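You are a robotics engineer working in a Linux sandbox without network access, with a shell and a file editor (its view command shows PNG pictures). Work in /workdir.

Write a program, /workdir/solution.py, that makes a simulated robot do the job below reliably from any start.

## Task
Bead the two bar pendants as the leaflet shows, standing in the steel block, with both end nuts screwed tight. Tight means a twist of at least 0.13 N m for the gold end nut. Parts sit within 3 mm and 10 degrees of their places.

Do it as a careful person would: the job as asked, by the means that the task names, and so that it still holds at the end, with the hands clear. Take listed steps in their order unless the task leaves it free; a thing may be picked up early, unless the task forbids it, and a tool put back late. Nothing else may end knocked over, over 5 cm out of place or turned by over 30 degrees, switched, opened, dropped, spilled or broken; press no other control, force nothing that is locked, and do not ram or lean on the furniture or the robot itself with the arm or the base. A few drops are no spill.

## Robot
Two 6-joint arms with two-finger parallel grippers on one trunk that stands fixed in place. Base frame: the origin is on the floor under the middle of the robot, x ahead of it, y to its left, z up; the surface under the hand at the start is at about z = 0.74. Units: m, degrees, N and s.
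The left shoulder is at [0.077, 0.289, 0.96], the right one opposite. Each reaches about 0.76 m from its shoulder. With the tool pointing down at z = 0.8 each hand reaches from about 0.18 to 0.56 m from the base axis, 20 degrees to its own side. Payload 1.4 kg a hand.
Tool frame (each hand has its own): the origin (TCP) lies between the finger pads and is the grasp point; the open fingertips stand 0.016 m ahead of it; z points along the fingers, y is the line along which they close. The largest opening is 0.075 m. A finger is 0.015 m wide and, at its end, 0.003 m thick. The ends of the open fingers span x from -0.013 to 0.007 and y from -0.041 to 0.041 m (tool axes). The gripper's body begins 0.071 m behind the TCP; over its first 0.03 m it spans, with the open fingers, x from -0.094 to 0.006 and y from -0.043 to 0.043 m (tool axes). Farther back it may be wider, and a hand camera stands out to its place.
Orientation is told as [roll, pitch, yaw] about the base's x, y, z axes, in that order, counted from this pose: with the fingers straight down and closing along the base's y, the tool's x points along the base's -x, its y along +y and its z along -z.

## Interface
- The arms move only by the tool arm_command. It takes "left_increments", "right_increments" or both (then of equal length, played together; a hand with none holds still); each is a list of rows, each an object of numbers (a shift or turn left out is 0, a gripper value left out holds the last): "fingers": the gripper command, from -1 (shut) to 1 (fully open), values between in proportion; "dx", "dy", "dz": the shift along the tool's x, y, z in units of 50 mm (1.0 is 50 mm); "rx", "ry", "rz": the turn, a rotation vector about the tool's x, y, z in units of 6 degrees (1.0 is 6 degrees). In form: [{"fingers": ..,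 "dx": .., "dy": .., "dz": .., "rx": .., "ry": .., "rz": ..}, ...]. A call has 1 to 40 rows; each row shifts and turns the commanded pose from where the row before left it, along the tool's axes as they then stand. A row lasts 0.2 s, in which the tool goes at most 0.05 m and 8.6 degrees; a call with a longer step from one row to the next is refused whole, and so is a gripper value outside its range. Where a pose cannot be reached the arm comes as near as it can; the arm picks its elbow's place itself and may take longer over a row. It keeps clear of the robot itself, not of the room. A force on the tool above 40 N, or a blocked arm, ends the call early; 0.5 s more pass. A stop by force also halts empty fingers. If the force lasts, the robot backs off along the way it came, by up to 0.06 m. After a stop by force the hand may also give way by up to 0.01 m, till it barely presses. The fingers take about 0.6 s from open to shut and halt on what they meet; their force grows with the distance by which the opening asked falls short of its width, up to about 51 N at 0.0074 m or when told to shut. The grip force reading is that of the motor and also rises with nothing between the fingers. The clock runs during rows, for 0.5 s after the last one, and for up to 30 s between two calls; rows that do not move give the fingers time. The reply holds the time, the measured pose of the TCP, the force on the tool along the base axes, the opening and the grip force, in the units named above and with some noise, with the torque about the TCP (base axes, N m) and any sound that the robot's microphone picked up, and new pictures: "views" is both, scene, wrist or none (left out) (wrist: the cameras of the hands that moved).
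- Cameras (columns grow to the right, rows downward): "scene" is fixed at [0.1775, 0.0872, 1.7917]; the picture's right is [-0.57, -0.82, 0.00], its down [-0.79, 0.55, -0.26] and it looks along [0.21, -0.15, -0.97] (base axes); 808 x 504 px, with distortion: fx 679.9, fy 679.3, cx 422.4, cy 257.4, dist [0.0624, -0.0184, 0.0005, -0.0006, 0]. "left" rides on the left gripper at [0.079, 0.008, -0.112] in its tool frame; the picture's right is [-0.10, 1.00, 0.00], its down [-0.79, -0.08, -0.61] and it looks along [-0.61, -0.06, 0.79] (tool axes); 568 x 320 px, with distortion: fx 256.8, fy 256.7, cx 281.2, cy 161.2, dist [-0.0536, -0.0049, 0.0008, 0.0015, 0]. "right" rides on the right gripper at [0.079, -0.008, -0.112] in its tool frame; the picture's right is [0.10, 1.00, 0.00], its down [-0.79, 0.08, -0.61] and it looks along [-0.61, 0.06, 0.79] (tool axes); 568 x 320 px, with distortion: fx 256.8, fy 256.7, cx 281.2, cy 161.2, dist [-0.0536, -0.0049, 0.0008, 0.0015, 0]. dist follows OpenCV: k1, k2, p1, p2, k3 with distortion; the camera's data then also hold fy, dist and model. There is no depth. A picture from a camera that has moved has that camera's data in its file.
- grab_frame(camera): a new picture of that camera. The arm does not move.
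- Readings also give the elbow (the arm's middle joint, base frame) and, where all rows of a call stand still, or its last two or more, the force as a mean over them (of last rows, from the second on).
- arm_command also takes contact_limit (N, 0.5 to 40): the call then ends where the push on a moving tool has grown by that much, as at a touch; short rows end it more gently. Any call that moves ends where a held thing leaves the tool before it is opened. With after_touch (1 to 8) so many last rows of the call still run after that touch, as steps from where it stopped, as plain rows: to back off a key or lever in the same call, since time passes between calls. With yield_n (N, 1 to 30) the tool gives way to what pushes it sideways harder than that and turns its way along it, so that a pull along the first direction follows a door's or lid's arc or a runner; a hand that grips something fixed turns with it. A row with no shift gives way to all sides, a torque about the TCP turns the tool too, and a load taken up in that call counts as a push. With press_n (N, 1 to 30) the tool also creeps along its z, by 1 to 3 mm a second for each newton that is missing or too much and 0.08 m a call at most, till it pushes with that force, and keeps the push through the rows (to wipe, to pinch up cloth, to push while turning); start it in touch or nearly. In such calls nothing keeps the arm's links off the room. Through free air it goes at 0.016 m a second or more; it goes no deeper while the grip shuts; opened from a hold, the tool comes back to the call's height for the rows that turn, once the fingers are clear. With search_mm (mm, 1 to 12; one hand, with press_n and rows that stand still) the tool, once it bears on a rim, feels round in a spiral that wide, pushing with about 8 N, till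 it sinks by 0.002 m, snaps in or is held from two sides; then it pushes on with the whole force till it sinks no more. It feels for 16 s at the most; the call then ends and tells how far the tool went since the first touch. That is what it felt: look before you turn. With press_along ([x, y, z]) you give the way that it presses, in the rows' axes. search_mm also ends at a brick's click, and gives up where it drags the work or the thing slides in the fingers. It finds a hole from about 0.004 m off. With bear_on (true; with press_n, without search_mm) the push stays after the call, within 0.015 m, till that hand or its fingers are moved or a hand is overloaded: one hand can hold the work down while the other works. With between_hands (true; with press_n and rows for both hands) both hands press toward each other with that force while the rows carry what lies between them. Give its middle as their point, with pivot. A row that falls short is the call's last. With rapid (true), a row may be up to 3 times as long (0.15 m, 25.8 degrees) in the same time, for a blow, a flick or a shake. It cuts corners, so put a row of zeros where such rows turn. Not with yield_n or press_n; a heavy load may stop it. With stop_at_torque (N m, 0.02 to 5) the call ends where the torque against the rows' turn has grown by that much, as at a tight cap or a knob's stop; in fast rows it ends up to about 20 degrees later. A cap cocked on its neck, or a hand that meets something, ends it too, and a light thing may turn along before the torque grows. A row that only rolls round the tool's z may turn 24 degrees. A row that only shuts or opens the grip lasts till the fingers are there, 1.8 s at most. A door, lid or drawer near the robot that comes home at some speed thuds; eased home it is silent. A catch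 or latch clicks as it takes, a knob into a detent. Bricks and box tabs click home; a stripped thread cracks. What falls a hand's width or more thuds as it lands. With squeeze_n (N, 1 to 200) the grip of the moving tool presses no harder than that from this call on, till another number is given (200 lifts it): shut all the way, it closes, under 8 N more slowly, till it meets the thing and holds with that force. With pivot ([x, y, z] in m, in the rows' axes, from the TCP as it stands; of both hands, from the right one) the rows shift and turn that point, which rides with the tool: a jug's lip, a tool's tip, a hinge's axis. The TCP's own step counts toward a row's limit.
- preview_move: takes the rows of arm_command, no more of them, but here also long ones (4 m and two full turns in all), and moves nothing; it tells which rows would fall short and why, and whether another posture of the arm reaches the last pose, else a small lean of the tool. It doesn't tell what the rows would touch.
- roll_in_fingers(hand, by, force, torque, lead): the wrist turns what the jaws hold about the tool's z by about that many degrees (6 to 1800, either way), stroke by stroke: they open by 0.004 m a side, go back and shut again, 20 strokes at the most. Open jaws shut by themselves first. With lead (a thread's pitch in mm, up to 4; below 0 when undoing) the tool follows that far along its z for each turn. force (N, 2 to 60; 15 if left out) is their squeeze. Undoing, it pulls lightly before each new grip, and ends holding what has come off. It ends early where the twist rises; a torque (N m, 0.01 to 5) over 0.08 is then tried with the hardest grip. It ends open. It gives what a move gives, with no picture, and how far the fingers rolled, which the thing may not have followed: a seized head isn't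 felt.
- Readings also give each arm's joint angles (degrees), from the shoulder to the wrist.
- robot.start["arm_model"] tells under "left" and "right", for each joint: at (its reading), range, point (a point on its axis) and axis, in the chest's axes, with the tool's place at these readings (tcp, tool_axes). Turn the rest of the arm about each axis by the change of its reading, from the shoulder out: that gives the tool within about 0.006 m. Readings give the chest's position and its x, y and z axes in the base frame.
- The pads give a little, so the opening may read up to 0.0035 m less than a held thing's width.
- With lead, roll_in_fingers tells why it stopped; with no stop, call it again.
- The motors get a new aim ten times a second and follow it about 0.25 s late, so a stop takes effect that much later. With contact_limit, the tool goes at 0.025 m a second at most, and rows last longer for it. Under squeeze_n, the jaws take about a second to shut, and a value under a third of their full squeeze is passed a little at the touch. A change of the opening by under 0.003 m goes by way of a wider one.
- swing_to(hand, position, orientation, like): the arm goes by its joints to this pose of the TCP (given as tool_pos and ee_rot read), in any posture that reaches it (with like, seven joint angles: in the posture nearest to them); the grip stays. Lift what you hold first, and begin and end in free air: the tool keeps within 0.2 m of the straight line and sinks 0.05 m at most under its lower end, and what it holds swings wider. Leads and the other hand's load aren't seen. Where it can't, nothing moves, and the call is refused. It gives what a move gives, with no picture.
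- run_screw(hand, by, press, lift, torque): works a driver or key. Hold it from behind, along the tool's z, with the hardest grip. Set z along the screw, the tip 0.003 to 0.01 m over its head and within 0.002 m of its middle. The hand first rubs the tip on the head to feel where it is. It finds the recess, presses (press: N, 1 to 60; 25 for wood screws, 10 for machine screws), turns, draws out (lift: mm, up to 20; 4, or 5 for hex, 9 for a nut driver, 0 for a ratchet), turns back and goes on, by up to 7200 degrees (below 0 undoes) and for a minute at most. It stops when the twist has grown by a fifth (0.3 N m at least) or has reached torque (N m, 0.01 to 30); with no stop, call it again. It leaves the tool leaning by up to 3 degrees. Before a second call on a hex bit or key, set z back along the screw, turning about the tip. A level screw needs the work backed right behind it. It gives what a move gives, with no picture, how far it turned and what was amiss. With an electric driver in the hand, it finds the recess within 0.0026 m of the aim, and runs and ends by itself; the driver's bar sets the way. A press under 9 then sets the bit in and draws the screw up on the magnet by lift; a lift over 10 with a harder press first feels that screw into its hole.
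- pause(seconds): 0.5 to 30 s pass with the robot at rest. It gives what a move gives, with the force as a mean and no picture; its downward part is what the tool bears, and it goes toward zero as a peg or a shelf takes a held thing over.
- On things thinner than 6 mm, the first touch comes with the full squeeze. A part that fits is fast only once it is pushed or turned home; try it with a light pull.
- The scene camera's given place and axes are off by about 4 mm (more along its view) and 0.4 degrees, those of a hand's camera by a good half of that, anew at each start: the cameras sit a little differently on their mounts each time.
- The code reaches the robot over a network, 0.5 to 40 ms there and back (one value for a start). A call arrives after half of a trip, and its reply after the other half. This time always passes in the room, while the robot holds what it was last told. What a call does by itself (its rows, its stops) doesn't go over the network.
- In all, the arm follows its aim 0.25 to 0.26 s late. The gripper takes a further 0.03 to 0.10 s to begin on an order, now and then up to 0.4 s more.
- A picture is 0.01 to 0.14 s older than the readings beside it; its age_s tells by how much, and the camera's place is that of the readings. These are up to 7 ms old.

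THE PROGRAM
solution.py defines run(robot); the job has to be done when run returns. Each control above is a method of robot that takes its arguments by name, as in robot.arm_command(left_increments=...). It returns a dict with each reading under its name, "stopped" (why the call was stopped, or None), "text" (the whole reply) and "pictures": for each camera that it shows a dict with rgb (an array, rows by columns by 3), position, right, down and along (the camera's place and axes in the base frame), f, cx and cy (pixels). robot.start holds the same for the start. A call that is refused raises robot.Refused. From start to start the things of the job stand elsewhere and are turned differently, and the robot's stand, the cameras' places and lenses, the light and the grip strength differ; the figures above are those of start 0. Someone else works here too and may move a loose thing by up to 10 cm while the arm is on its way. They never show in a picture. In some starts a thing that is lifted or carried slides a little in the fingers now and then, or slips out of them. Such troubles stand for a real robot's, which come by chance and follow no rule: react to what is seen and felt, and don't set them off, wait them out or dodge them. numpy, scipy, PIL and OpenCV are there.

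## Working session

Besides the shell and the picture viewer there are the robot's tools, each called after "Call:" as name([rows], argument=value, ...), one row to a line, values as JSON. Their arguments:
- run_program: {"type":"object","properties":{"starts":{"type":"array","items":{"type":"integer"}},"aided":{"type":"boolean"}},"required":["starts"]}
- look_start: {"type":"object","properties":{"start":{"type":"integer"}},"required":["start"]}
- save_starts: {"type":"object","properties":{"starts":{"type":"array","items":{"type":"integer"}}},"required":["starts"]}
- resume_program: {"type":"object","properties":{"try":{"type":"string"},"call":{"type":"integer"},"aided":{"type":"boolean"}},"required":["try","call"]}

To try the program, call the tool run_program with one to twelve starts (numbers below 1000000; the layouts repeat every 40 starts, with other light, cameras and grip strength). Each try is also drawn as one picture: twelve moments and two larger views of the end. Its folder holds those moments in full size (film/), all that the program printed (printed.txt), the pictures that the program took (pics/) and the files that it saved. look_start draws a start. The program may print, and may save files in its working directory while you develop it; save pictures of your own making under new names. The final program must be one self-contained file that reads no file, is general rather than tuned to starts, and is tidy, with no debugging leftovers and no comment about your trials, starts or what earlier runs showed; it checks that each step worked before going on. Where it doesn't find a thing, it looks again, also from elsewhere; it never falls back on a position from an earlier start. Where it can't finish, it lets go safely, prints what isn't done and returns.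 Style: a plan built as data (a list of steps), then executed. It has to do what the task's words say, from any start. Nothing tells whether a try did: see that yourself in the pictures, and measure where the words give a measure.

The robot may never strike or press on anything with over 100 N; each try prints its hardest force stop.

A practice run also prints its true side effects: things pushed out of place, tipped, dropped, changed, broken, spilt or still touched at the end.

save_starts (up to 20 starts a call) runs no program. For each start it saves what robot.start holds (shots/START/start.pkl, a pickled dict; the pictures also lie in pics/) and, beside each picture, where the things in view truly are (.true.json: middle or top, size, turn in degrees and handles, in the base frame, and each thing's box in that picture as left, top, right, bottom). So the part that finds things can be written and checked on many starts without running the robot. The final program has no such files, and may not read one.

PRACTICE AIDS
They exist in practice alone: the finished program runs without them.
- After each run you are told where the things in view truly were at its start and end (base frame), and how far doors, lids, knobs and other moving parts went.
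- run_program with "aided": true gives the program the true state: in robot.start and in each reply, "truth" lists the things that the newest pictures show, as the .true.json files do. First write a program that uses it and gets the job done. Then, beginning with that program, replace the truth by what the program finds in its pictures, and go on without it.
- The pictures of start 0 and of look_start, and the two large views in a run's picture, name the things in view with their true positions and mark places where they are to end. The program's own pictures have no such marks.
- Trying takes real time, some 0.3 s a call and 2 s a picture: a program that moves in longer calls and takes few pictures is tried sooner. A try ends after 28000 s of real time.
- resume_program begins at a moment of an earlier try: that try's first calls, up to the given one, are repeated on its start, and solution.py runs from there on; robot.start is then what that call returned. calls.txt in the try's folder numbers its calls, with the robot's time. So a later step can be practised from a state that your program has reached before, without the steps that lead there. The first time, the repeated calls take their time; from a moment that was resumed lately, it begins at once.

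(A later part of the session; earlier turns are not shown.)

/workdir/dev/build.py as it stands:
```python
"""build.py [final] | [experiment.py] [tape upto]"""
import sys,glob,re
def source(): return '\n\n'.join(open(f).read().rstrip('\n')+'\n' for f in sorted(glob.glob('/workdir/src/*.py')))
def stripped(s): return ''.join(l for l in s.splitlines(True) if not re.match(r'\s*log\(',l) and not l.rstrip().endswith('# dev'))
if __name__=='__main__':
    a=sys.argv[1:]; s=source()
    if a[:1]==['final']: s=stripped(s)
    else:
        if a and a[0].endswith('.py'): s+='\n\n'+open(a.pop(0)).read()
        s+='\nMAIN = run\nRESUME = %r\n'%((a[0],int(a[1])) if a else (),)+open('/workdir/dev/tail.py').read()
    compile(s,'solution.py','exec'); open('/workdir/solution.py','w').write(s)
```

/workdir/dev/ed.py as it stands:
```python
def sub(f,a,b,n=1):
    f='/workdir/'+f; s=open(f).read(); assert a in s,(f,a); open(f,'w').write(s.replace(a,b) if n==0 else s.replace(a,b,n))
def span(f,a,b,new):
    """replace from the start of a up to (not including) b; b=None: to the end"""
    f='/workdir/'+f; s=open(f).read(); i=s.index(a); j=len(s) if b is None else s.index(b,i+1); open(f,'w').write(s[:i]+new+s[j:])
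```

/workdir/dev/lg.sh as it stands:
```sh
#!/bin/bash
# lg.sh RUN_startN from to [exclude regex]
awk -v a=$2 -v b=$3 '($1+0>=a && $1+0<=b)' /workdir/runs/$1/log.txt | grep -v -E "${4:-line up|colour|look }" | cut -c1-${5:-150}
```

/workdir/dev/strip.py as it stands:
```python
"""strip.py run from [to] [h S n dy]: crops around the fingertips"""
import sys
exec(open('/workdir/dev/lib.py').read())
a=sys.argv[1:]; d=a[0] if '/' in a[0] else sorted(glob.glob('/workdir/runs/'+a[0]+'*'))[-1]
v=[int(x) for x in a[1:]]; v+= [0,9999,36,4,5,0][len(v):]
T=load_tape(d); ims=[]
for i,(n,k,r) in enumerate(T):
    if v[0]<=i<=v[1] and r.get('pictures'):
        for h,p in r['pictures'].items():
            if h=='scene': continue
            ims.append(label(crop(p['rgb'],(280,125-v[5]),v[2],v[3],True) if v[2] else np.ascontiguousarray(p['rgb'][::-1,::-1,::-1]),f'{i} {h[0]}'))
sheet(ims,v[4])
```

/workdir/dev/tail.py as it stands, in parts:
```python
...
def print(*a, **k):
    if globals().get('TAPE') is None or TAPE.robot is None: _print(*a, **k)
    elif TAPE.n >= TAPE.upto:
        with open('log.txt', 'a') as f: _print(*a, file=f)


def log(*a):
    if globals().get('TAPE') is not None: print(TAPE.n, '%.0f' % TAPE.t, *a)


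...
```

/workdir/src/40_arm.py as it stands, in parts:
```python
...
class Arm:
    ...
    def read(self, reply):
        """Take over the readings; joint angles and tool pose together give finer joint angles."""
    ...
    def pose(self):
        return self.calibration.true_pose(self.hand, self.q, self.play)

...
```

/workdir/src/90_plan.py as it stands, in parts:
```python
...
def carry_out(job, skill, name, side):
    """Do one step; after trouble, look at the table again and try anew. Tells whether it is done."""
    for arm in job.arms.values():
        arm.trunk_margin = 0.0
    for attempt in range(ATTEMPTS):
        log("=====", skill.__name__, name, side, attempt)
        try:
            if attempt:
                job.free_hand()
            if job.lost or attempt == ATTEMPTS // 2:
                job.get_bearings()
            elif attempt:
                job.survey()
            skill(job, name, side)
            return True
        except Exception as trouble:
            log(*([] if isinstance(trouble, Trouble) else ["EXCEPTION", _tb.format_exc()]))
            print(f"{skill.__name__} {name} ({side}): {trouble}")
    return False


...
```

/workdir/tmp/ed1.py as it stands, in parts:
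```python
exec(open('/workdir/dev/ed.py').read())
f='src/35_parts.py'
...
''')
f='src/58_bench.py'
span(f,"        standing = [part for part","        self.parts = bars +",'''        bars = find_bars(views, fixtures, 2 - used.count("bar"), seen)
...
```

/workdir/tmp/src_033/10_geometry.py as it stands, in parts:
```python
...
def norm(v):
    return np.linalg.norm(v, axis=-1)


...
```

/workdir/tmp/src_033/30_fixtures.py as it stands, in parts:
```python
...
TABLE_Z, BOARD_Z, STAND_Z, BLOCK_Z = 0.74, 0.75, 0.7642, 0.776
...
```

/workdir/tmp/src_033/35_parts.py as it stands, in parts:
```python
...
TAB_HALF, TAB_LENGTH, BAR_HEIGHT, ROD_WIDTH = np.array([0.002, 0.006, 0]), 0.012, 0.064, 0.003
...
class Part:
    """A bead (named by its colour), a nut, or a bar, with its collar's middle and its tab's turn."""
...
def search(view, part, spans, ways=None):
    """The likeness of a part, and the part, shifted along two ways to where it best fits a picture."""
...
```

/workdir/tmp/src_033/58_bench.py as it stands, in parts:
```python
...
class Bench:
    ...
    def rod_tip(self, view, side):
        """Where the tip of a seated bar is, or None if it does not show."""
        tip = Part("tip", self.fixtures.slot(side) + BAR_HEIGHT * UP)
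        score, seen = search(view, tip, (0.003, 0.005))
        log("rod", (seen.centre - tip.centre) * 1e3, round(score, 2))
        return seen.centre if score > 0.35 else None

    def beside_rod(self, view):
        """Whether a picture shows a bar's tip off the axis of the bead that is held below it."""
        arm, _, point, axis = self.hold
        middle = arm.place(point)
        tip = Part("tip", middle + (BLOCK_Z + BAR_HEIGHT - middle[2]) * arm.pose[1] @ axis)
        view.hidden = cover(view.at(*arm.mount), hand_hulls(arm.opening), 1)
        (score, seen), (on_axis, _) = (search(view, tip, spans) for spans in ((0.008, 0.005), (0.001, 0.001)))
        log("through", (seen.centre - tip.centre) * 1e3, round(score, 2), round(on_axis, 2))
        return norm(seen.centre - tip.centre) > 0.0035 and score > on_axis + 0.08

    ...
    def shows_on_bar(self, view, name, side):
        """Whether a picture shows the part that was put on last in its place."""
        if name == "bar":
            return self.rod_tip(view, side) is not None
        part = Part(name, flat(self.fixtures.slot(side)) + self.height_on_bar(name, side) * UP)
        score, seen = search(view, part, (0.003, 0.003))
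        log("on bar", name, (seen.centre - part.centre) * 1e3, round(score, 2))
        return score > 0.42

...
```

View /workdir/tmp/a.png

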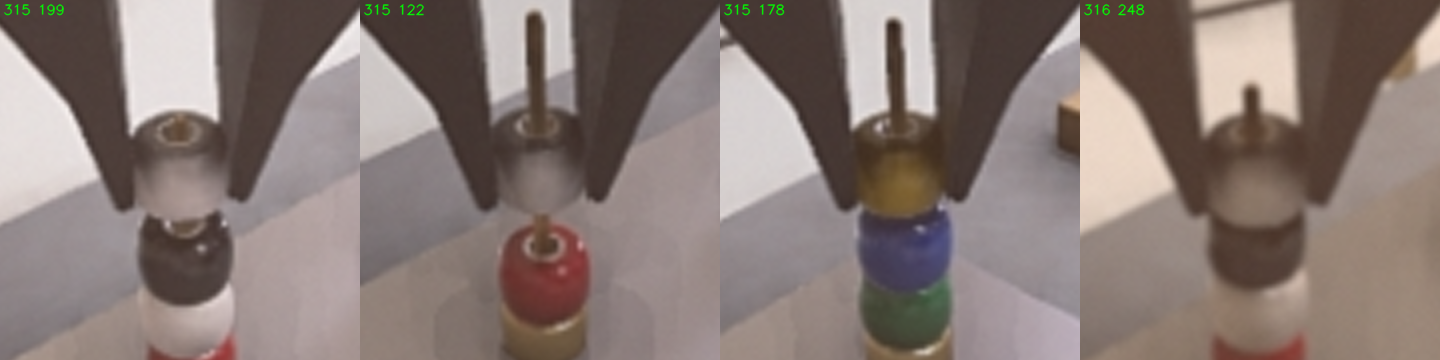

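```bash
cd /workdir; python3 - <<'EOF'
exec(open('/workdir/dev/ed.py').read())
sub('src/58_bench.py','''        """Whether a picture shows a bar's tip off the axis of the bead that is held below it."""''','''        """Whether a picture shows a bar's tip off the axis of a bead that is held well below it."""''')
sub('src/58_bench.py','''        tip = Part("tip", middle + (BLOCK_Z + BAR_HEIGHT - middle[2]) * arm.pose[1] @ axis)
''','''        below = BLOCK_Z + BAR_HEIGHT - middle[2]
        tip = Part("tip", middle + below * arm.pose[1] @ axis)
''')
sub('src/58_bench.py','return norm(seen.centre - tip.centre) > 0.0035 and score > on_axis + 0.08','return below > 0.018 and norm(seen.centre - tip.centre) > 0.0035 and score > max(0.35, on_axis + 0.12)')
sub('src/58_bench.py','''        score, seen = search(view, part, (0.003, 0.003))
        log("on bar", name, (seen.centre - part.centre) * 1e3, round(score, 2))''','''        score, _ = search(view, part, (0.003, 0.003))
        log("on bar", name, (_.centre - part.centre) * 1e3, round(score, 2))''')
EOF
sh dev/lg.sh 034_start288 78 190 'look|line up|lower' 150; python3 dev/tr.py 034_start288 85 150 red | head -50
```

```text
78 140 rod [ 0.03 -0.5   0.  ] 0.54
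78 140 ===== string red left 0
78 140 grip red [327.65 -60.01 746.  ] right [45. 21.] [ 1.    0.   13.07] True
79 144 sighted red [0.52 0.01 0.  ] 1.16 [328.17 -60.   746.  ]
79 144 colour red [ 0.41 -0.05 -0.38] 0.1
82 148 touch 0.9
83 149 seen at -1.0
83 149 sighted red [0.28 0.3  0.  ] 0.93 [328.46 -59.69 746.  ]
83 149 off [ 2.26 -0.88  0.75]
84 151 shut 13.5
85 153 hold [-2.18 -0.   14.24] [-1.05  0.    0.4 ] 0.81
86 156 hold [-2.41  0.12 14.32] [-0.23  0.12  0.09] 0.64
86 156 rod [ 2.73 -1.58  0.  ] 0.56
86 156   over [-0.66  4.87 13.86]
96 167     down [ 1.03  1.88 -0.82] [ 0.03  1.85 -0.02  0.39 -0.1  -0.02]
99 170 hold [-2.41  0.12 14.32] [ 0.  0. -0.] 0.59
99 170 rod [ 0.87 -3.4   0.  ] 0.43
99 170   over [-1.91  3.52  9.34]
105 176     down [ 1.31  1.17 -1.46] [-0.05  1.71 -0.01  0.29 -0.01 -0.02]
106 177     again [ 3.61  0.71 -2.24] [-0.09  2.38  0.    0.65  0.01  0.04]
109 181 hold [-2.3   0.12 14.28] [ 0.12  0.   -0.04] 0.64
109 181 rod [ 1.73 -2.3   0.  ] 0.39
109 181   over [-1.17  2.33 11.61]
115 187     down [ 0.59  0.19 -1.37] [-0.02  1.66  0.02  0.23  0.05  0.01]
116 188     again [ 5.58 -0.03 -1.79] [-0.02  2.    0.72  0.25 -0.04  0.01]
118 190 hold [-2.41  0.12 14.32] [-0.12  0.    0.04] 0.62
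118 190 rod [0.3  0.23 0.  ] 0.45
118 190   over [-0.82 -0.77  9.25]
126 198     down [ 0.44  0.66 -1.68] [-0.08  1.59  0.09  0.18  0.07  0.03]
127 199     again [ 2.59  0.37 -1.89] [-0.05  1.99  0.58  0.38 -0.02 -0.02]
129 202 hold [-2.41  0.12 14.32] [ 0.  0. -0.] 0.62
129 202 rod [ 0.38 -0.19  0.  ] 0.41
129 202   over [-1.33  0.2   8.89]
135 208     down [ 0.78  0.3  -1.26] [-0.04  1.71  0.02  0.21  0.    0.03]
137 210 hold [-2.41  0.12 14.32] [ 0.  0. -0.] 0.58
137 210 rod [0.3  0.23 0.  ] 0.46
137 210   over [-2.22 -0.44  9.76]
144 218     down [ 0.14  0.35 -1.58] [ 0.01  1.58  0.14  0.18 -0.02  0.  ]
145 219     again [ 2.73 -0.87 -1.77] [-0.04  2.25  0.12  0.45 -0.04  0.02]
146 220
146 220 ===== string red left 1
147 221 put down [ 418.96 -105.07  756.05] [28. 21.] 0
148 224 hold [-2.41  0.37 14.32] [ 0.    0.25 -0.  ] 0.44
151 227 landed [-2.45  0.24 -0.73] 0.42641488478438205
184 280 bars 0.13 0.09
184 280 survey red:1.00/4.8 blue:0.96/4.8 yellow:0.80/4.4 green:0.77/5.0 pink:0.77/5.0 white:0.74/4.8 nut:0.70/4.9 black:0.68/4.8 blue:0.65/3.9 nut:0.
184 280 parts red[ 414. -105.] blue[ 457. -202.] yellow[478. 254.] green[614. 138.] pink[471. 220.] white[405. 244.] nut[ 411. -170.] black[555.  35.]
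184 280 grip red [ 414.15 -105.01  756.  ] left [-45.  21.] [ 1.    0.   13.07] True
187 289 sighted red [0.16 0.39 0.  ] 1.1 [ 414.31 -104.62  756.  ]
187 289 colour red [ 0.38 -0.06 -0.45] 0.1
85 r [325. -59. 779.] 13.5 (331, -59, 765, 0)
86 r [479. -16. 873.] 13.5 (483, -14, 860, 1)
87 r [484. -17. 874.] 13.5 (489, -15, 861, 2)
88 r [483. -17. 866.] 13.5 (488, -16, 853, 1)
89 r [481. -18. 860.] 13.5 (486, -17, 847, 1)
90 r [482. -18. 860.] 13.5 (487, -17, 847, 1)
91 r [481. -19. 860.] 13.5 (486, -18, 847, 1)
93 r [482. -18. 860.] 13.5 (487, -17, 846, 1)
94 r [482. -19. 859.] 13.5 (486, -18, 846, 1)
95 r [481. -17. 858.] 13.5 (487, -18, 845, 1)
96 r [482. -16. 858.] 13.5 (488, -17, 846, 1)
97 r [482. -18. 862.] 13.5 (487, -17, 847, 1)
99 r [477. -19. 870.] 13.5 (481, -18, 856, 1)
100 r [481. -21. 869.] 13.5 (485, -20, 856, 1)
101 r [480. -21. 868.] 13.5 (485, -20, 855, 1)
102 r [479. -22. 861.] 13.5 (483, -21, 849, 1)
103 r [480. -21. 862.] 13.5 (485, -20, 849, 1)
104 r [480. -20. 858.] 13.5 (485, -20, 845, 1)
105 r [481. -19. 858.] 13.5 (486, -19, 846, 1)
106 r [482. -17. 857.] 13.5 (488, -17, 846, 1)
107 r [480. -19. 861.] 13.5 (486, -20, 846, 1)
108 r [481. -19. 861.] 13.5 (486, -19, 847, 1)
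109 r [479. -18. 872.] 13.5 (483, -17, 858, 0)
110 r [484. -18. 873.] 13.5 (488, -16, 859, 1)
111 r [484. -17. 868.] 13.5 (488, -16, 855, 1)
112 r [481. -18. 860.] 13.5 (486, -17, 847, 1)
113 r [482. -18. 861.] 13.5 (487, -18, 847, 1)
114 r [482. -19. 858.] 13.5 (486, -18, 845, 1)
115 r [483. -18. 858.] 13.5 (487, -17, 845, 1)
116 r [486. -16. 858.] 13.5 (491, -15, 846, 1)
117 r [486. -17. 866.] 13.5 (491, -15, 852, 1)
118 r [478. -16. 870.] 13.5 (484, -17, 855, 0)
119 r [479. -17. 868.] 13.5 (484, -17, 856, 0)
120 r [478. -18. 862.] 13.5 (483, -18, 850, 1)
121 r [478. -18. 863.] 13.5 (483, -17, 850, 1)
122 r [477. -16. 863.] 13.5 (483, -16, 850, 1)
123 r [480. -16. 864.] 13.5 (485, -15, 850, 0)
124 r [478. -17. 862.] 13.5 (483, -16, 849, 1)
125 r [478. -18. 858.] 13.5 (482, -17, 845, 1)
126 r [478. -17. 858.] 13.5 (483, -16, 845, 1)
127 r [481. -14. 858.] 13.5 (487, -14, 846, 0)
128 r [480. -16. 864.] 13.5 (485, -15, 849, 1)
129 r [478. -17. 869.] 13.5 (483, -17, 855, 0)
130 r [479. -15. 868.] 13.5 (484, -15, 855, 1)
131 r [478. -16. 865.] 13.5 (483, -16, 852, 0)
132 r [478. -17. 864.] 13.5 (483, -16, 851, 0)
133 r [479. -16. 863.] 13.5 (484, -15, 850, 0)
134 r [479. -16. 858.] 13.5 (484, -16, 845, 1)
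135 r [479. -15. 858.] 13.5 (484, -15, 845, 0)
136 r [478. -17. 863.] 13.5 (482, -16, 848, 1)
```

```bash
cd /workdir; sh dev/lg.sh 034_start310 140 185 'look|line up|lower' 250
```

```text
144 258     down [-1.33  2.67 -8.54] [-0.01  0.68 -0.01 -0.13 -0.11 -0.01]
147 261 through [ 0.81 -0.67  0.  ] 0.56 0.56
150 265 on bar blue [-0.59  0.38  0.  ] 0.96
150 265 ===== string black left 0
150 265 grip black [238.61 252.07 746.  ] right [120.  28.] [ 1.31  0.   13.3 ] True
153 278 short ["right hand out of reach, approached as far as the arm can: row 33 (row 33: the arm would meet the robot's body; short by 0.006 m and 0.0 degrees)"]
156 280
156 280 ===== string black left 1
175 325 bars 0.14 0.12
175 325 survey yellow:0.76/5.0 pink:0.68/4.8 blue:0.66/4.4 purple:0.66/4.5 nut:0.65/4.3 black:0.64/4.4 nut:0.64/4.3 white:0.62/4.2
175 325 parts yellow[335. -16.] pink[382. 225.] blue[289. 180.] purple[327. 177.] nut[ 352. -289.] black[240. 250.] nut[ 471. -159.] white[315. -95.]
175 325 grip black [239.61 250.07 746.  ] left [-15.  -7.] [-0.34  0.   12.15] False
176 333 sighted black [-1.19  0.96  0.  ] 0.93 [238.43 251.03 746.  ]
176 333 colour black [ 0.1  -0.09 -0.57] 0.2
179 338 touch 1.6
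180 338 seen at -1.6
180 338 sighted black [-0.26  0.11  0.  ] 0.65 [238.17 251.14 746.  ]
180 338 off [3.64 0.37 0.8 ]
183 343 touch 1.0
184 344 seen at -1.0
184 344 sighted black [-0.1   0.45  0.  ] 0.6 [238.06 251.59 746.  ]
184 344 off [2.34 0.46 0.63]
185 346 shut 14.1
```

```bash
cd /workdir; python3 - <<'EOF'
import pickle,numpy as np
T=pickle.load(open('/workdir/runs/034_start288/tape.pkl','rb'))
for i in list(range(76,80))+list(range(86,147)):
    n,k,r=T[i]
    b=[t for t in r.get('truth') or [] if 'pendant bar' in t['name'] and t['centre'][1]>-0.05]
    d=[t for t in r.get('truth') or [] if t['name'].startswith('red bead')]
    if b and d: print(i,b[0]['centre'],b[0]['tilt'],b[0]['yaw'],d[0]['centre'],d[0]['tilt'],r['right_force'],r['right_joint angles'][3], 'P' if r.get('pictures') else '')
print(b[0])
EOF
python3 dev/strip.py 034_start288 86 146 40 4 4 0
```

```text
76 [0.484, -0.016, 0.802] 0 -90.0 [0.331, -0.059, 0.746] 0 [0.7, -0.7, -1.7] 79.9 P
77 [0.484, -0.016, 0.802] 0 -90.0 [0.331, -0.059, 0.746] 0 [0.0, 0.2, -2.5] 79.9 
78 [0.484, -0.016, 0.802] 0 -90.0 [0.331, -0.059, 0.746] 0 [0.4, 0.1, -1.6] 79.9 P
79 [0.484, -0.016, 0.802] 0 -90.0 [0.331, -0.059, 0.746] 0 [-0.1, -0.5, 1.1] 124.0 P
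86 [0.484, -0.016, 0.802] 0 -90.0 [0.483, -0.014, 0.86] 1 [0.5, -1.0, 0.8] 67.6 P
87 [0.484, -0.016, 0.802] 0 -90.0 [0.489, -0.015, 0.861] 2 [-0.6, -1.2, 1.4] 67.7 
88 [0.484, -0.016, 0.802] 0 -90.0 [0.488, -0.016, 0.853] 1 [-1.4, -1.3, 0.1] 67.8 
89 [0.484, -0.016, 0.802] 0 -90.0 [0.486, -0.017, 0.847] 1 [-3.1, -1.2, -0.4] 67.5 
90 [0.484, -0.016, 0.802] 0 -90.0 [0.487, -0.017, 0.847] 1 [1.7, 0.7, 0.3] 67.4 
91 [0.484, -0.016, 0.802] 0 -90.0 [0.486, -0.018, 0.847] 1 [-0.6, -0.7, -0.6] 67.4 
92 [0.484, -0.016, 0.802] 0 -90.0 [0.486, -0.018, 0.847] 1 [0.2, -0.6, 0.6] 67.4 
93 [0.484, -0.016, 0.802] 0 -90.0 [0.487, -0.017, 0.846] 1 [0.7, 0.5, 0.3] 67.6 
94 [0.484, -0.016, 0.802] 0 -90.0 [0.486, -0.018, 0.846] 1 [0.7, 0.8, 0.1] 67.6 
95 [0.485, -0.015, 0.802] 1 -90.0 [0.487, -0.018, 0.845] 1 [-5.6, -3.8, 0.6] 67.8 
96 [0.485, -0.015, 0.802] 2 -90.0 [0.488, -0.017, 0.846] 1 [0.0, 0.3, 3.7] 67.8 
97 [0.485, -0.015, 0.802] 0 -90.0 [0.487, -0.017, 0.847] 1 [1.3, 0.9, -1.6] 67.3 
98 [0.485, -0.015, 0.802] 0 -90.0 [0.487, -0.017, 0.847] 1 [-0.4, -0.4, -0.5] 67.2 
99 [0.485, -0.015, 0.802] 0 -90.0 [0.481, -0.018, 0.856] 1 [5.3, 4.1, -0.4] 67.7 P
100 [0.485, -0.015, 0.802] 0 -90.0 [0.485, -0.02, 0.856] 1 [0.9, 0.8, -1.1] 67.7 
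101 [0.485, -0.015, 0.802] 0 -90.0 [0.485, -0.02, 0.855] 1 [0.7, 0.1, 1.0] 67.9 
102 [0.485, -0.015, 0.802] 0 -90.0 [0.483, -0.021, 0.849] 1 [-2.2, -1.7, 0.5] 68.0 
103 [0.485, -0.015, 0.802] 0 -90.0 [0.485, -0.02, 0.849] 1 [0.1, -0.8, -0.3] 67.9 
104 [0.485, -0.015, 0.802] 1 -90.0 [0.485, -0.02, 0.845] 1 [0.8, 0.8, 2.4] 68.1 
105 [0.485, -0.015, 0.802] 2 -90.0 [0.486, -0.019, 0.846] 1 [-1.9, 0.1, 2.4] 68.1 
106 [0.486, -0.014, 0.802] 4 -90.0 [0.488, -0.017, 0.846] 1 [-2.7, -1.2, 3.1] 68.1 
107 [0.485, -0.015, 0.802] 0 -90.0 [0.486, -0.02, 0.846] 1 [-1.0, -0.7, -1.0] 67.6 
108 [0.485, -0.015, 0.802] 0 -90.0 [0.486, -0.019, 0.847] 1 [0.8, -0.1, -0.7] 67.6 
109 [0.485, -0.015, 0.802] 0 -90.0 [0.483, -0.017, 0.858] 0 [-0.1, -0.6, -1.9] 66.8 P
110 [0.485, -0.015, 0.802] 0 -90.0 [0.488, -0.016, 0.859] 1 [3.3, 1.8, 0.0] 66.7 
111 [0.485, -0.015, 0.802] 0 -90.0 [0.488, -0.016, 0.855] 1 [-0.3, 0.0, -0.1] 66.8 
112 [0.485, -0.015, 0.802] 0 -90.0 [0.486, -0.017, 0.847] 1 [-1.3, -1.2, -0.7] 67.0 
113 [0.485, -0.015, 0.802] 0 -90.0 [0.487, -0.018, 0.847] 1 [-2.0, -1.7, -0.8] 66.9 
114 [0.485, -0.015, 0.802] 0 -90.0 [0.486, -0.018, 0.845] 1 [-0.5, 0.3, 1.6] 66.9 
115 [0.485, -0.015, 0.802] 1 -90.0 [0.487, -0.017, 0.845] 1 [-4.3, -2.1, 2.1] 66.9 
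116 [0.487, -0.014, 0.802] 5 -90.0 [0.491, -0.015, 0.846] 1 [-2.8, -1.7, 3.1] 66.1 
117 [0.485, -0.015, 0.802] 0 -90.0 [0.491, -0.015, 0.852] 1 [-2.1, -2.0, -1.9] 64.6 
118 [0.485, -0.015, 0.802] 0 -90.0 [0.484, -0.017, 0.855] 0 [3.5, 2.6, -0.5] 67.5 P
119 [0.485, -0.015, 0.802] 0 -90.0 [0.484, -0.017, 0.856] 0 [-3.0, -1.5, 1.1] 67.4 
120 [0.485, -0.015, 0.802] 0 -90.0 [0.483, -0.018, 0.85] 1 [-2.9, -2.6, 0.5] 67.6 
121 [0.485, -0.015, 0.802] 0 -90.0 [0.483, -0.017, 0.85] 1 [-3.0, -1.6, -0.9] 67.6 
122 [0.485, -0.015, 0.802] 0 -90.0 [0.483, -0.016, 0.85] 1 [1.3, -0.1, -0.3] 67.6 
123 [0.485, -0.015, 0.802] 0 -90.0 [0.485, -0.015, 0.85] 0 [2.0, 2.1, 0.1] 67.6 
124 [0.485, -0.015, 0.802] 0 -90.0 [0.483, -0.016, 0.849] 1 [-0.1, 0.6, 0.3] 67.7 
125 [0.485, -0.015, 0.802] 0 -90.0 [0.482, -0.017, 0.845] 1 [-2.4, -0.8, -0.4] 67.7 
126 [0.486, -0.015, 0.802] 1 -90.0 [0.483, -0.016, 0.845] 1 [-1.5, -1.1, 1.1] 67.6 
127 [0.487, -0.014, 0.802] 5 -90.0 [0.487, -0.014, 0.846] 0 [-2.7, -1.2, 2.4] 67.0 
128 [0.485, -0.015, 0.802] 0 -90.0 [0.485, -0.015, 0.849] 1 [-0.1, 0.9, -1.7] 66.0 
129 [0.485, -0.015, 0.802] 0 -90.0 [0.483, -0.017, 0.855] 0 [3.7, 2.0, -0.1] 67.9 P
130 [0.485, -0.015, 0.802] 0 -90.0 [0.484, -0.015, 0.855] 1 [-2.9, -1.4, -0.3] 68.1 
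131 [0.485, -0.015, 0.802] 0 -90.0 [0.483, -0.016, 0.852] 0 [-2.0, -0.5, 0.2] 68.1 
132 [0.485, -0.015, 0.802] 0 -90.0 [0.483, -0.016, 0.851] 0 [-2.9, -2.5, 0.0] 68.1 
133 [0.485, -0.015, 0.802] 0 -90.0 [0.484, -0.015, 0.85] 0 [-0.4, -0.9, 0.7] 68.1 
134 [0.485, -0.015, 0.802] 0 -90.0 [0.484, -0.016, 0.845] 1 [-1.6, -1.1, 1.7] 68.2 
135 [0.486, -0.015, 0.802] 2 -90.0 [0.484, -0.015, 0.845] 0 [0.4, -0.7, 1.6] 68.2 
136 [0.485, -0.015, 0.802] 0 -90.0 [0.482, -0.016, 0.848] 1 [3.3, 2.2, -1.3] 67.5 
137 [0.485, -0.015, 0.802] 0 -90.0 [0.483, -0.018, 0.856] 0 [-0.2, 0.4, -1.2] 67.2 P
138 [0.485, -0.015, 0.802] 0 -90.0 [0.486, -0.015, 0.858] 0 [-2.8, -2.0, 0.5] 66.9 
139 [0.485, -0.015, 0.802] 0 -90.0 [0.485, -0.016, 0.852] 0 [-2.3, -1.7, 0.5] 67.0 
140 [0.485, -0.015, 0.802] 0 -90.0 [0.485, -0.016, 0.852] 0 [-2.1, -1.0, -0.7] 66.9 
141 [0.485, -0.015, 0.802] 0 -90.0 [0.486, -0.016, 0.852] 0 [-4.1, -3.1, 0.4] 66.9 
142 [0.485, -0.015, 0.802] 0 -90.0 [0.486, -0.016, 0.852] 0 [-0.5, 0.3, -0.5] 66.9 
143 [0.485, -0.015, 0.802] 0 -90.0 [0.484, -0.017, 0.845] 1 [-0.6, -0.3, 1.3] 66.9 
144 [0.486, -0.015, 0.802] 1 -90.0 [0.485, -0.016, 0.845] 1 [-0.5, -0.5, 2.5] 66.8 
145 [0.487, -0.014, 0.802] 3 -90.0 [0.487, -0.015, 0.845] 0 [-2.8, -3.7, 3.0] 66.7 
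146 [0.485, -0.015, 0.802] 0 -90.0 [0.486, -0.016, 0.849] 1 [-3.3, -1.0, -1.8] 65.7 
{'name': 'gold pendant bar', 'centre': [0.485, -0.015, 0.802], 'size': [0.014, 0.014, 0.076], 'yaw': -90.0, 'tilt': 0, 'foot_top_z': [0.764, 0.839]}
```

View /workdir/tmp/a.png

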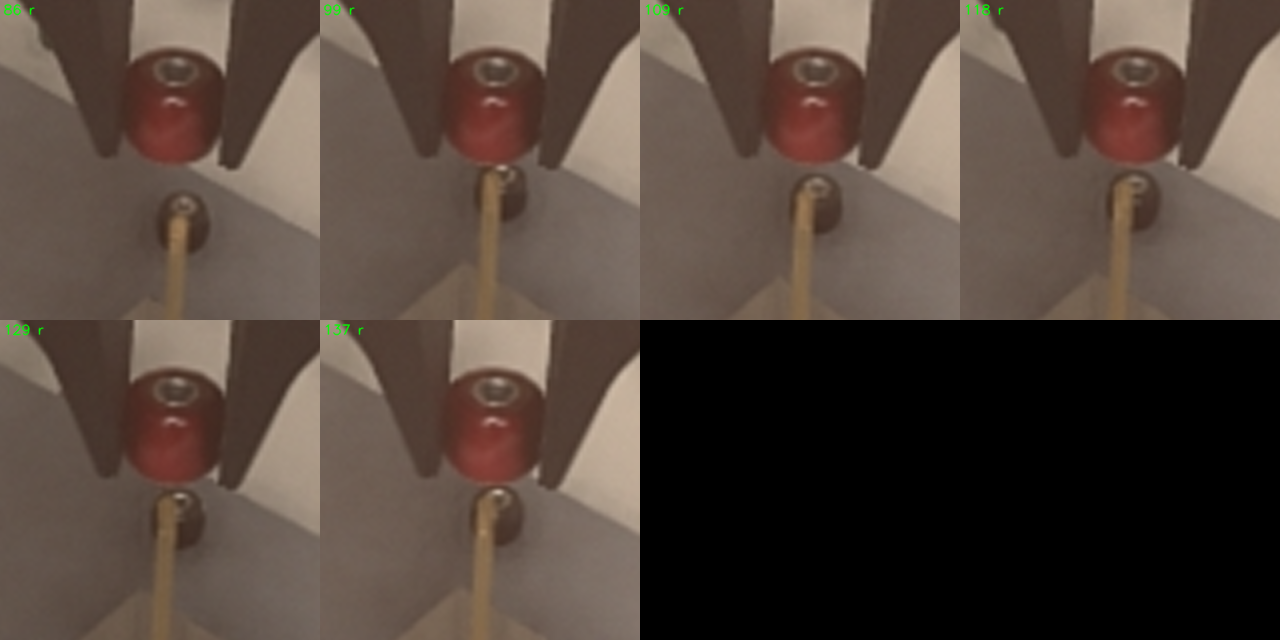

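```bash
cd /workdir; cat dev/downs.py | head -40; python3 - <<'EOF'
import re,glob,numpy as np
R=[]
for d in sorted(glob.glob('/workdir/runs/02[89]*')+glob.glob('/workdir/runs/03[04]*')):
    L=open(d+'/log.txt').read().split('\n')
    for i,l in enumerate(L[:-1]):
        m=re.match(r'(\d+) \d+ rod \[(.*)\] (\S+)',l)
        if m and 'over' in L[i+1]:
            v=np.array(m.group(2).split(),float); R.append((*v[:2],float(m.group(3))))
            if np.hypot(*v[:2])>1.9: print(d[-12:],m.group(1),v[:2],m.group(3))
R=np.array(R); print(len(R),np.median(R,0),np.percentile(np.hypot(R[:,0],R[:,1]),[50,80,90,95,99]),np.percentile(R[:,2],[1,5,20,50]))
EOF
```

```text
"""downs.py RUN [v]: every descent onto a rod: estimate against truth"""
exec(open('/workdir/dev/lib.py').read())
import re
def downs(d):
    T=pickle.load(open(d+'/tape.pkl','rb')); out=[]; over=False; tries=0
    for l in open(d+'/log.txt'):
        w=l.split()
        if '=====' in l: name,side=w[4],w[5]
        if ' grip ' in l and '[' in l: over=False; tries=0; hand='left' if ' left ' in l else 'right'; gl=re.findall(r'\[(.*?)\]',l)[1]
        if ' over ' in l: over=True; n0=int(w[0]); ov=np.array(re.findall(r'\[(.*?)\]',l)[0].split(),float)
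        if ' down ' in l and over and 'put' not in l:
            n=int(w[0]); e,lag=[np.array(x.split(),float) for x in re.findall(r'\[(.*?)\]',l)]
            def rel(n):
                t=T[n][2]['truth']; blk=[x for x in t if 'block' in x['name']]
                if not blk: return None
                tip=np.array(blk[0]['centre'])*[1,1,0]+[0,SLOT_Y[side],.84]
                c=[x for x in t if name in x['name'].split()]
                if not c: return None
                c=min(c,key=lambda x:norm(np.array(x['centre'])-tip-[0,0,.008])); bars=[x for x in t if 'bar' in x['name']]
                return (np.array(c['centre'])-tip)*1e3-[0,0,8 if name=='nut' else 6],c['tilt'],min(bars,key=lambda x:norm(np.array(x['centre'])-tip))['tilt'] if bars else -1
            out.append(dict(n=n,name=name,side=side,hand=hand,tries=tries,e=e,lag=lag,true=rel(n),before=rel(n-1),calls=n-n0,over=ov,true_over=rel(n0),q=np.array(T[n][2][hand+'_joint angles']),gl=gl)); tries+=1; over=False
    return out
if __name__=='__main__':
  for d in sorted(glob.glob('/workdir/runs/'+sys.argv[1]+'*')):
    D=downs(d)
    if len(sys.argv)>2:
        for o in D: _print(o['n'],o['name'],o['hand'][0],o['tries'],'calls',o['calls'],'est',o['e'].round(1),'true',*o['true'] or '','before',*(o['before'] or [''])[:1],'over',o['over'][2],o['true_over'] and o['true_over'][0][2].round(),'lag',o['lag'][1],'q3',o['q'][3])
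    else: _print(d[-3:],*[f"{o['name'][:2]}{o['hand'][0]}{o['side'][0].upper()}{-o['e'][2]:.1f}" if o['tries']==0 else f"/{-o['e'][2]:.1f}" for o in D])
028_start121 88 [-4.02 -4.09] 0.26
028_start125 91 [-2.65  2.56] 0.41
028_start125 108 [-3.14  3.43] 0.44
028_start125 113 [-2.59  2.87] 0.45
029_start121 249 [-3.62  2.93] 0.36
029_start125 105 [ 0.36 -1.89] 0.56
029_start140 86 [-1.61  1.76] 0.62
029_start171 154 [ 1.4  -1.92] 0.59
029_start178 304 [-0.58 -2.  ] 0.3
030_start197 138 [ 1.01 -1.61] 0.64
030_start197 342 [-1.15  1.61] 0.47
034_start288 86 [ 2.73 -1.58] 0.56
034_start288 99 [ 0.87 -3.4 ] 0.43
034_start288 109 [ 1.73 -2.3 ] 0.39
434 [ 0.19  -0.015  0.6  ] [0.7256032  1.07109284 1.34685389 1.67923873 3.62681546] [0.2433 0.32   0.51   0.6   ]
```

```bash
cd /workdir; python3 dev/downs.py 028_start125 v | head -8 | cut -c1-200; python3 dev/downs.py 029_start121 v | grep -E "^2[45]" | cut -c1-200; python3 dev/downs.py 034 | cut -c1-220
```

```text
76 red l 0 calls 8 est [-0.7  1.1 -2.1] true [-1.  1. -2.] 1 0 before [1. 0. 6.] over 11.63 12.0 lag 1.2 q3 56.1
80 red l 1 calls 3 est [ 0.5 -0.  -1.3] true [ 1. -1. -1.] 1 0 before [ 2. -2.  7.] over 7.37 7.0 lag 1.3 q3 56.7
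90 red l 2 calls 9 est [-0.2  0.8 -2.8] true [-2.  1. -3.] 1 1 before [-1.  1.  4.] over 6.76 7.0 lag 0.94 q3 56.5
96 red l 3 calls 5 est [ 0.4 -1.3 -0.3] true [-3.  2. -1.] 1 0 before [-2.  2.  5.] over 4.81 5.0 lag 1.16 q3 56.6
100 red l 4 calls 3 est [ 1.9 -1.3 -0.8] true [ 4. -4. -1.] 1 1 before [ 4. -4.  7.] over 9.94 10.0 lag 1.26 q3 56.5
107 red l 5 calls 6 est [ 0.3 -0.2 -0.4] true [-3.  1. -1.] 2 0 before [-2.  0.  7.] over 8.46 8.0 lag 1.19 q3 56.5
112 red l 6 calls 4 est [-0.3  0.2 -1. ] true [-3.  5. -1.] 3 1 before [-3.  4.  5.] over 4.96 5.0 lag 1.13 q3 56.7
117 red l 7 calls 4 est [ 0.4  0.1 -0.7] true [-3.  1.  2.] 1 0 before [-2.  0.  8.] over 6.84 9.0 lag 1.27 q3 57.2
246 white l 0 calls 16 est [-0.4  0.2 -0.7] true [ 0. -1. -1.] 1 0 before [ 0. -1. -1.] over 23.31 23.0 lag 1.22 q3 51.5
255 white l 1 calls 6 est [-0.3  0.2 -1.8] true [-5.  4. -2.] 1 0 before [-5.  4. -2.] over 6.34 6.0 lag 1.19 q3 52.4
283 relL4.6 grlR1.1 /6.0 whlL5.1 bllR9.6 bllL4.1 yerR5.0 whlL4.8 bllR4.8 nurL5.0 nurR4.8
286 rerL6.1 grrR4.9 whlL5.3 blrR4.7 bllL4.1 yerR5.8 whrL6.0 blrR5.7 nurL4.9 nurR4.8
288 rerL0.8 /1.5 /1.4 /1.7 /1.3 /1.6 relL4.9 grlR9.0 whlL9.6 bllR6.6 bllL9.3 yelR9.7 whrL4.1 blrR6.6 nurL4.4 nurR5.1
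290 rerL10.3 grrR5.9 whlL6.9 blrR4.8 bllL4.5 yerR5.4 whrL6.4 blrR4.7 nurL4.4 nurR4.4
299 rerL8.6 grrR5.3 whlL8.0 blrR6.0 bllL9.3 yerR4.3 whrL5.2 blrR9.1 nurL5.0 nurR4.8
304 relL4.3 grrR5.0 whlL5.4 bllR4.3 bllL4.9 yelR4.7 whlL4.8 bllR6.8 nulL4.3 nurR5.0
310 relL7.7 grlR5.2 whlL6.7 bllR8.5 bllL4.5 yelR5.6 whlL5.9 blrR4.6 nurL4.3 nurR4.3
312 rerL7.1 grrR5.5 whlL5.2 blrR4.1 blrL6.7 yerR6.4 whrL5.7 blrR8.1 nurL5.3 nurR5.4
314 rerL4.9 grlR4.8 whlL5.0 bllR9.8 blrL5.1 yerR5.8 whlL6.7 blrR5.3 nurL5.3 nurR5.0
315 rerL4.6 grrR6.1 whlL5.3 bllR4.8 bllL7.5 yelR6.3 whlL6.0 whlL6.1 blrR7.8 nurL4.4 nurR4.7
316 rerL9.9 grlR5.2 whlL6.4 bllR5.9 bllL5.1 yelR8.0 whlL7.2 whrL4.6 blrR6.3 nurL4.1 nurR4.8
318 rerL4.4 grlR6.4 whrL5.7 bllR5.3 bllL4.6 yelR4.6 whlL6.8 blrR6.2 nurL4.7 nurR5.0
```

```bash
cd /workdir; python3 - <<'EOF'
exec(open('/workdir/dev/ed.py').read())
sub('src/58_bench.py','score, seen = search(view, tip, (0.003, 0.005))','score, seen = search(view, tip, (0.002, 0.002))')
sub('src/90_plan.py','''            log(*([] if isinstance(trouble, Trouble) else ["EXCEPTION", _tb.format_exc()]))
''','''            if not isinstance(trouble, Trouble): log("EXCEPTION", _tb.format_exc())  # dev
''')
EOF
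cp -r src tmp/src_035; python3 dev/build.py final; python3 dev/lint.py | grep -v "UNDEFINED top"; python3 dev/build.py
```

```text
unused top []
unused attrs []
unused in tighten ['name']
lines 2200 long []
```

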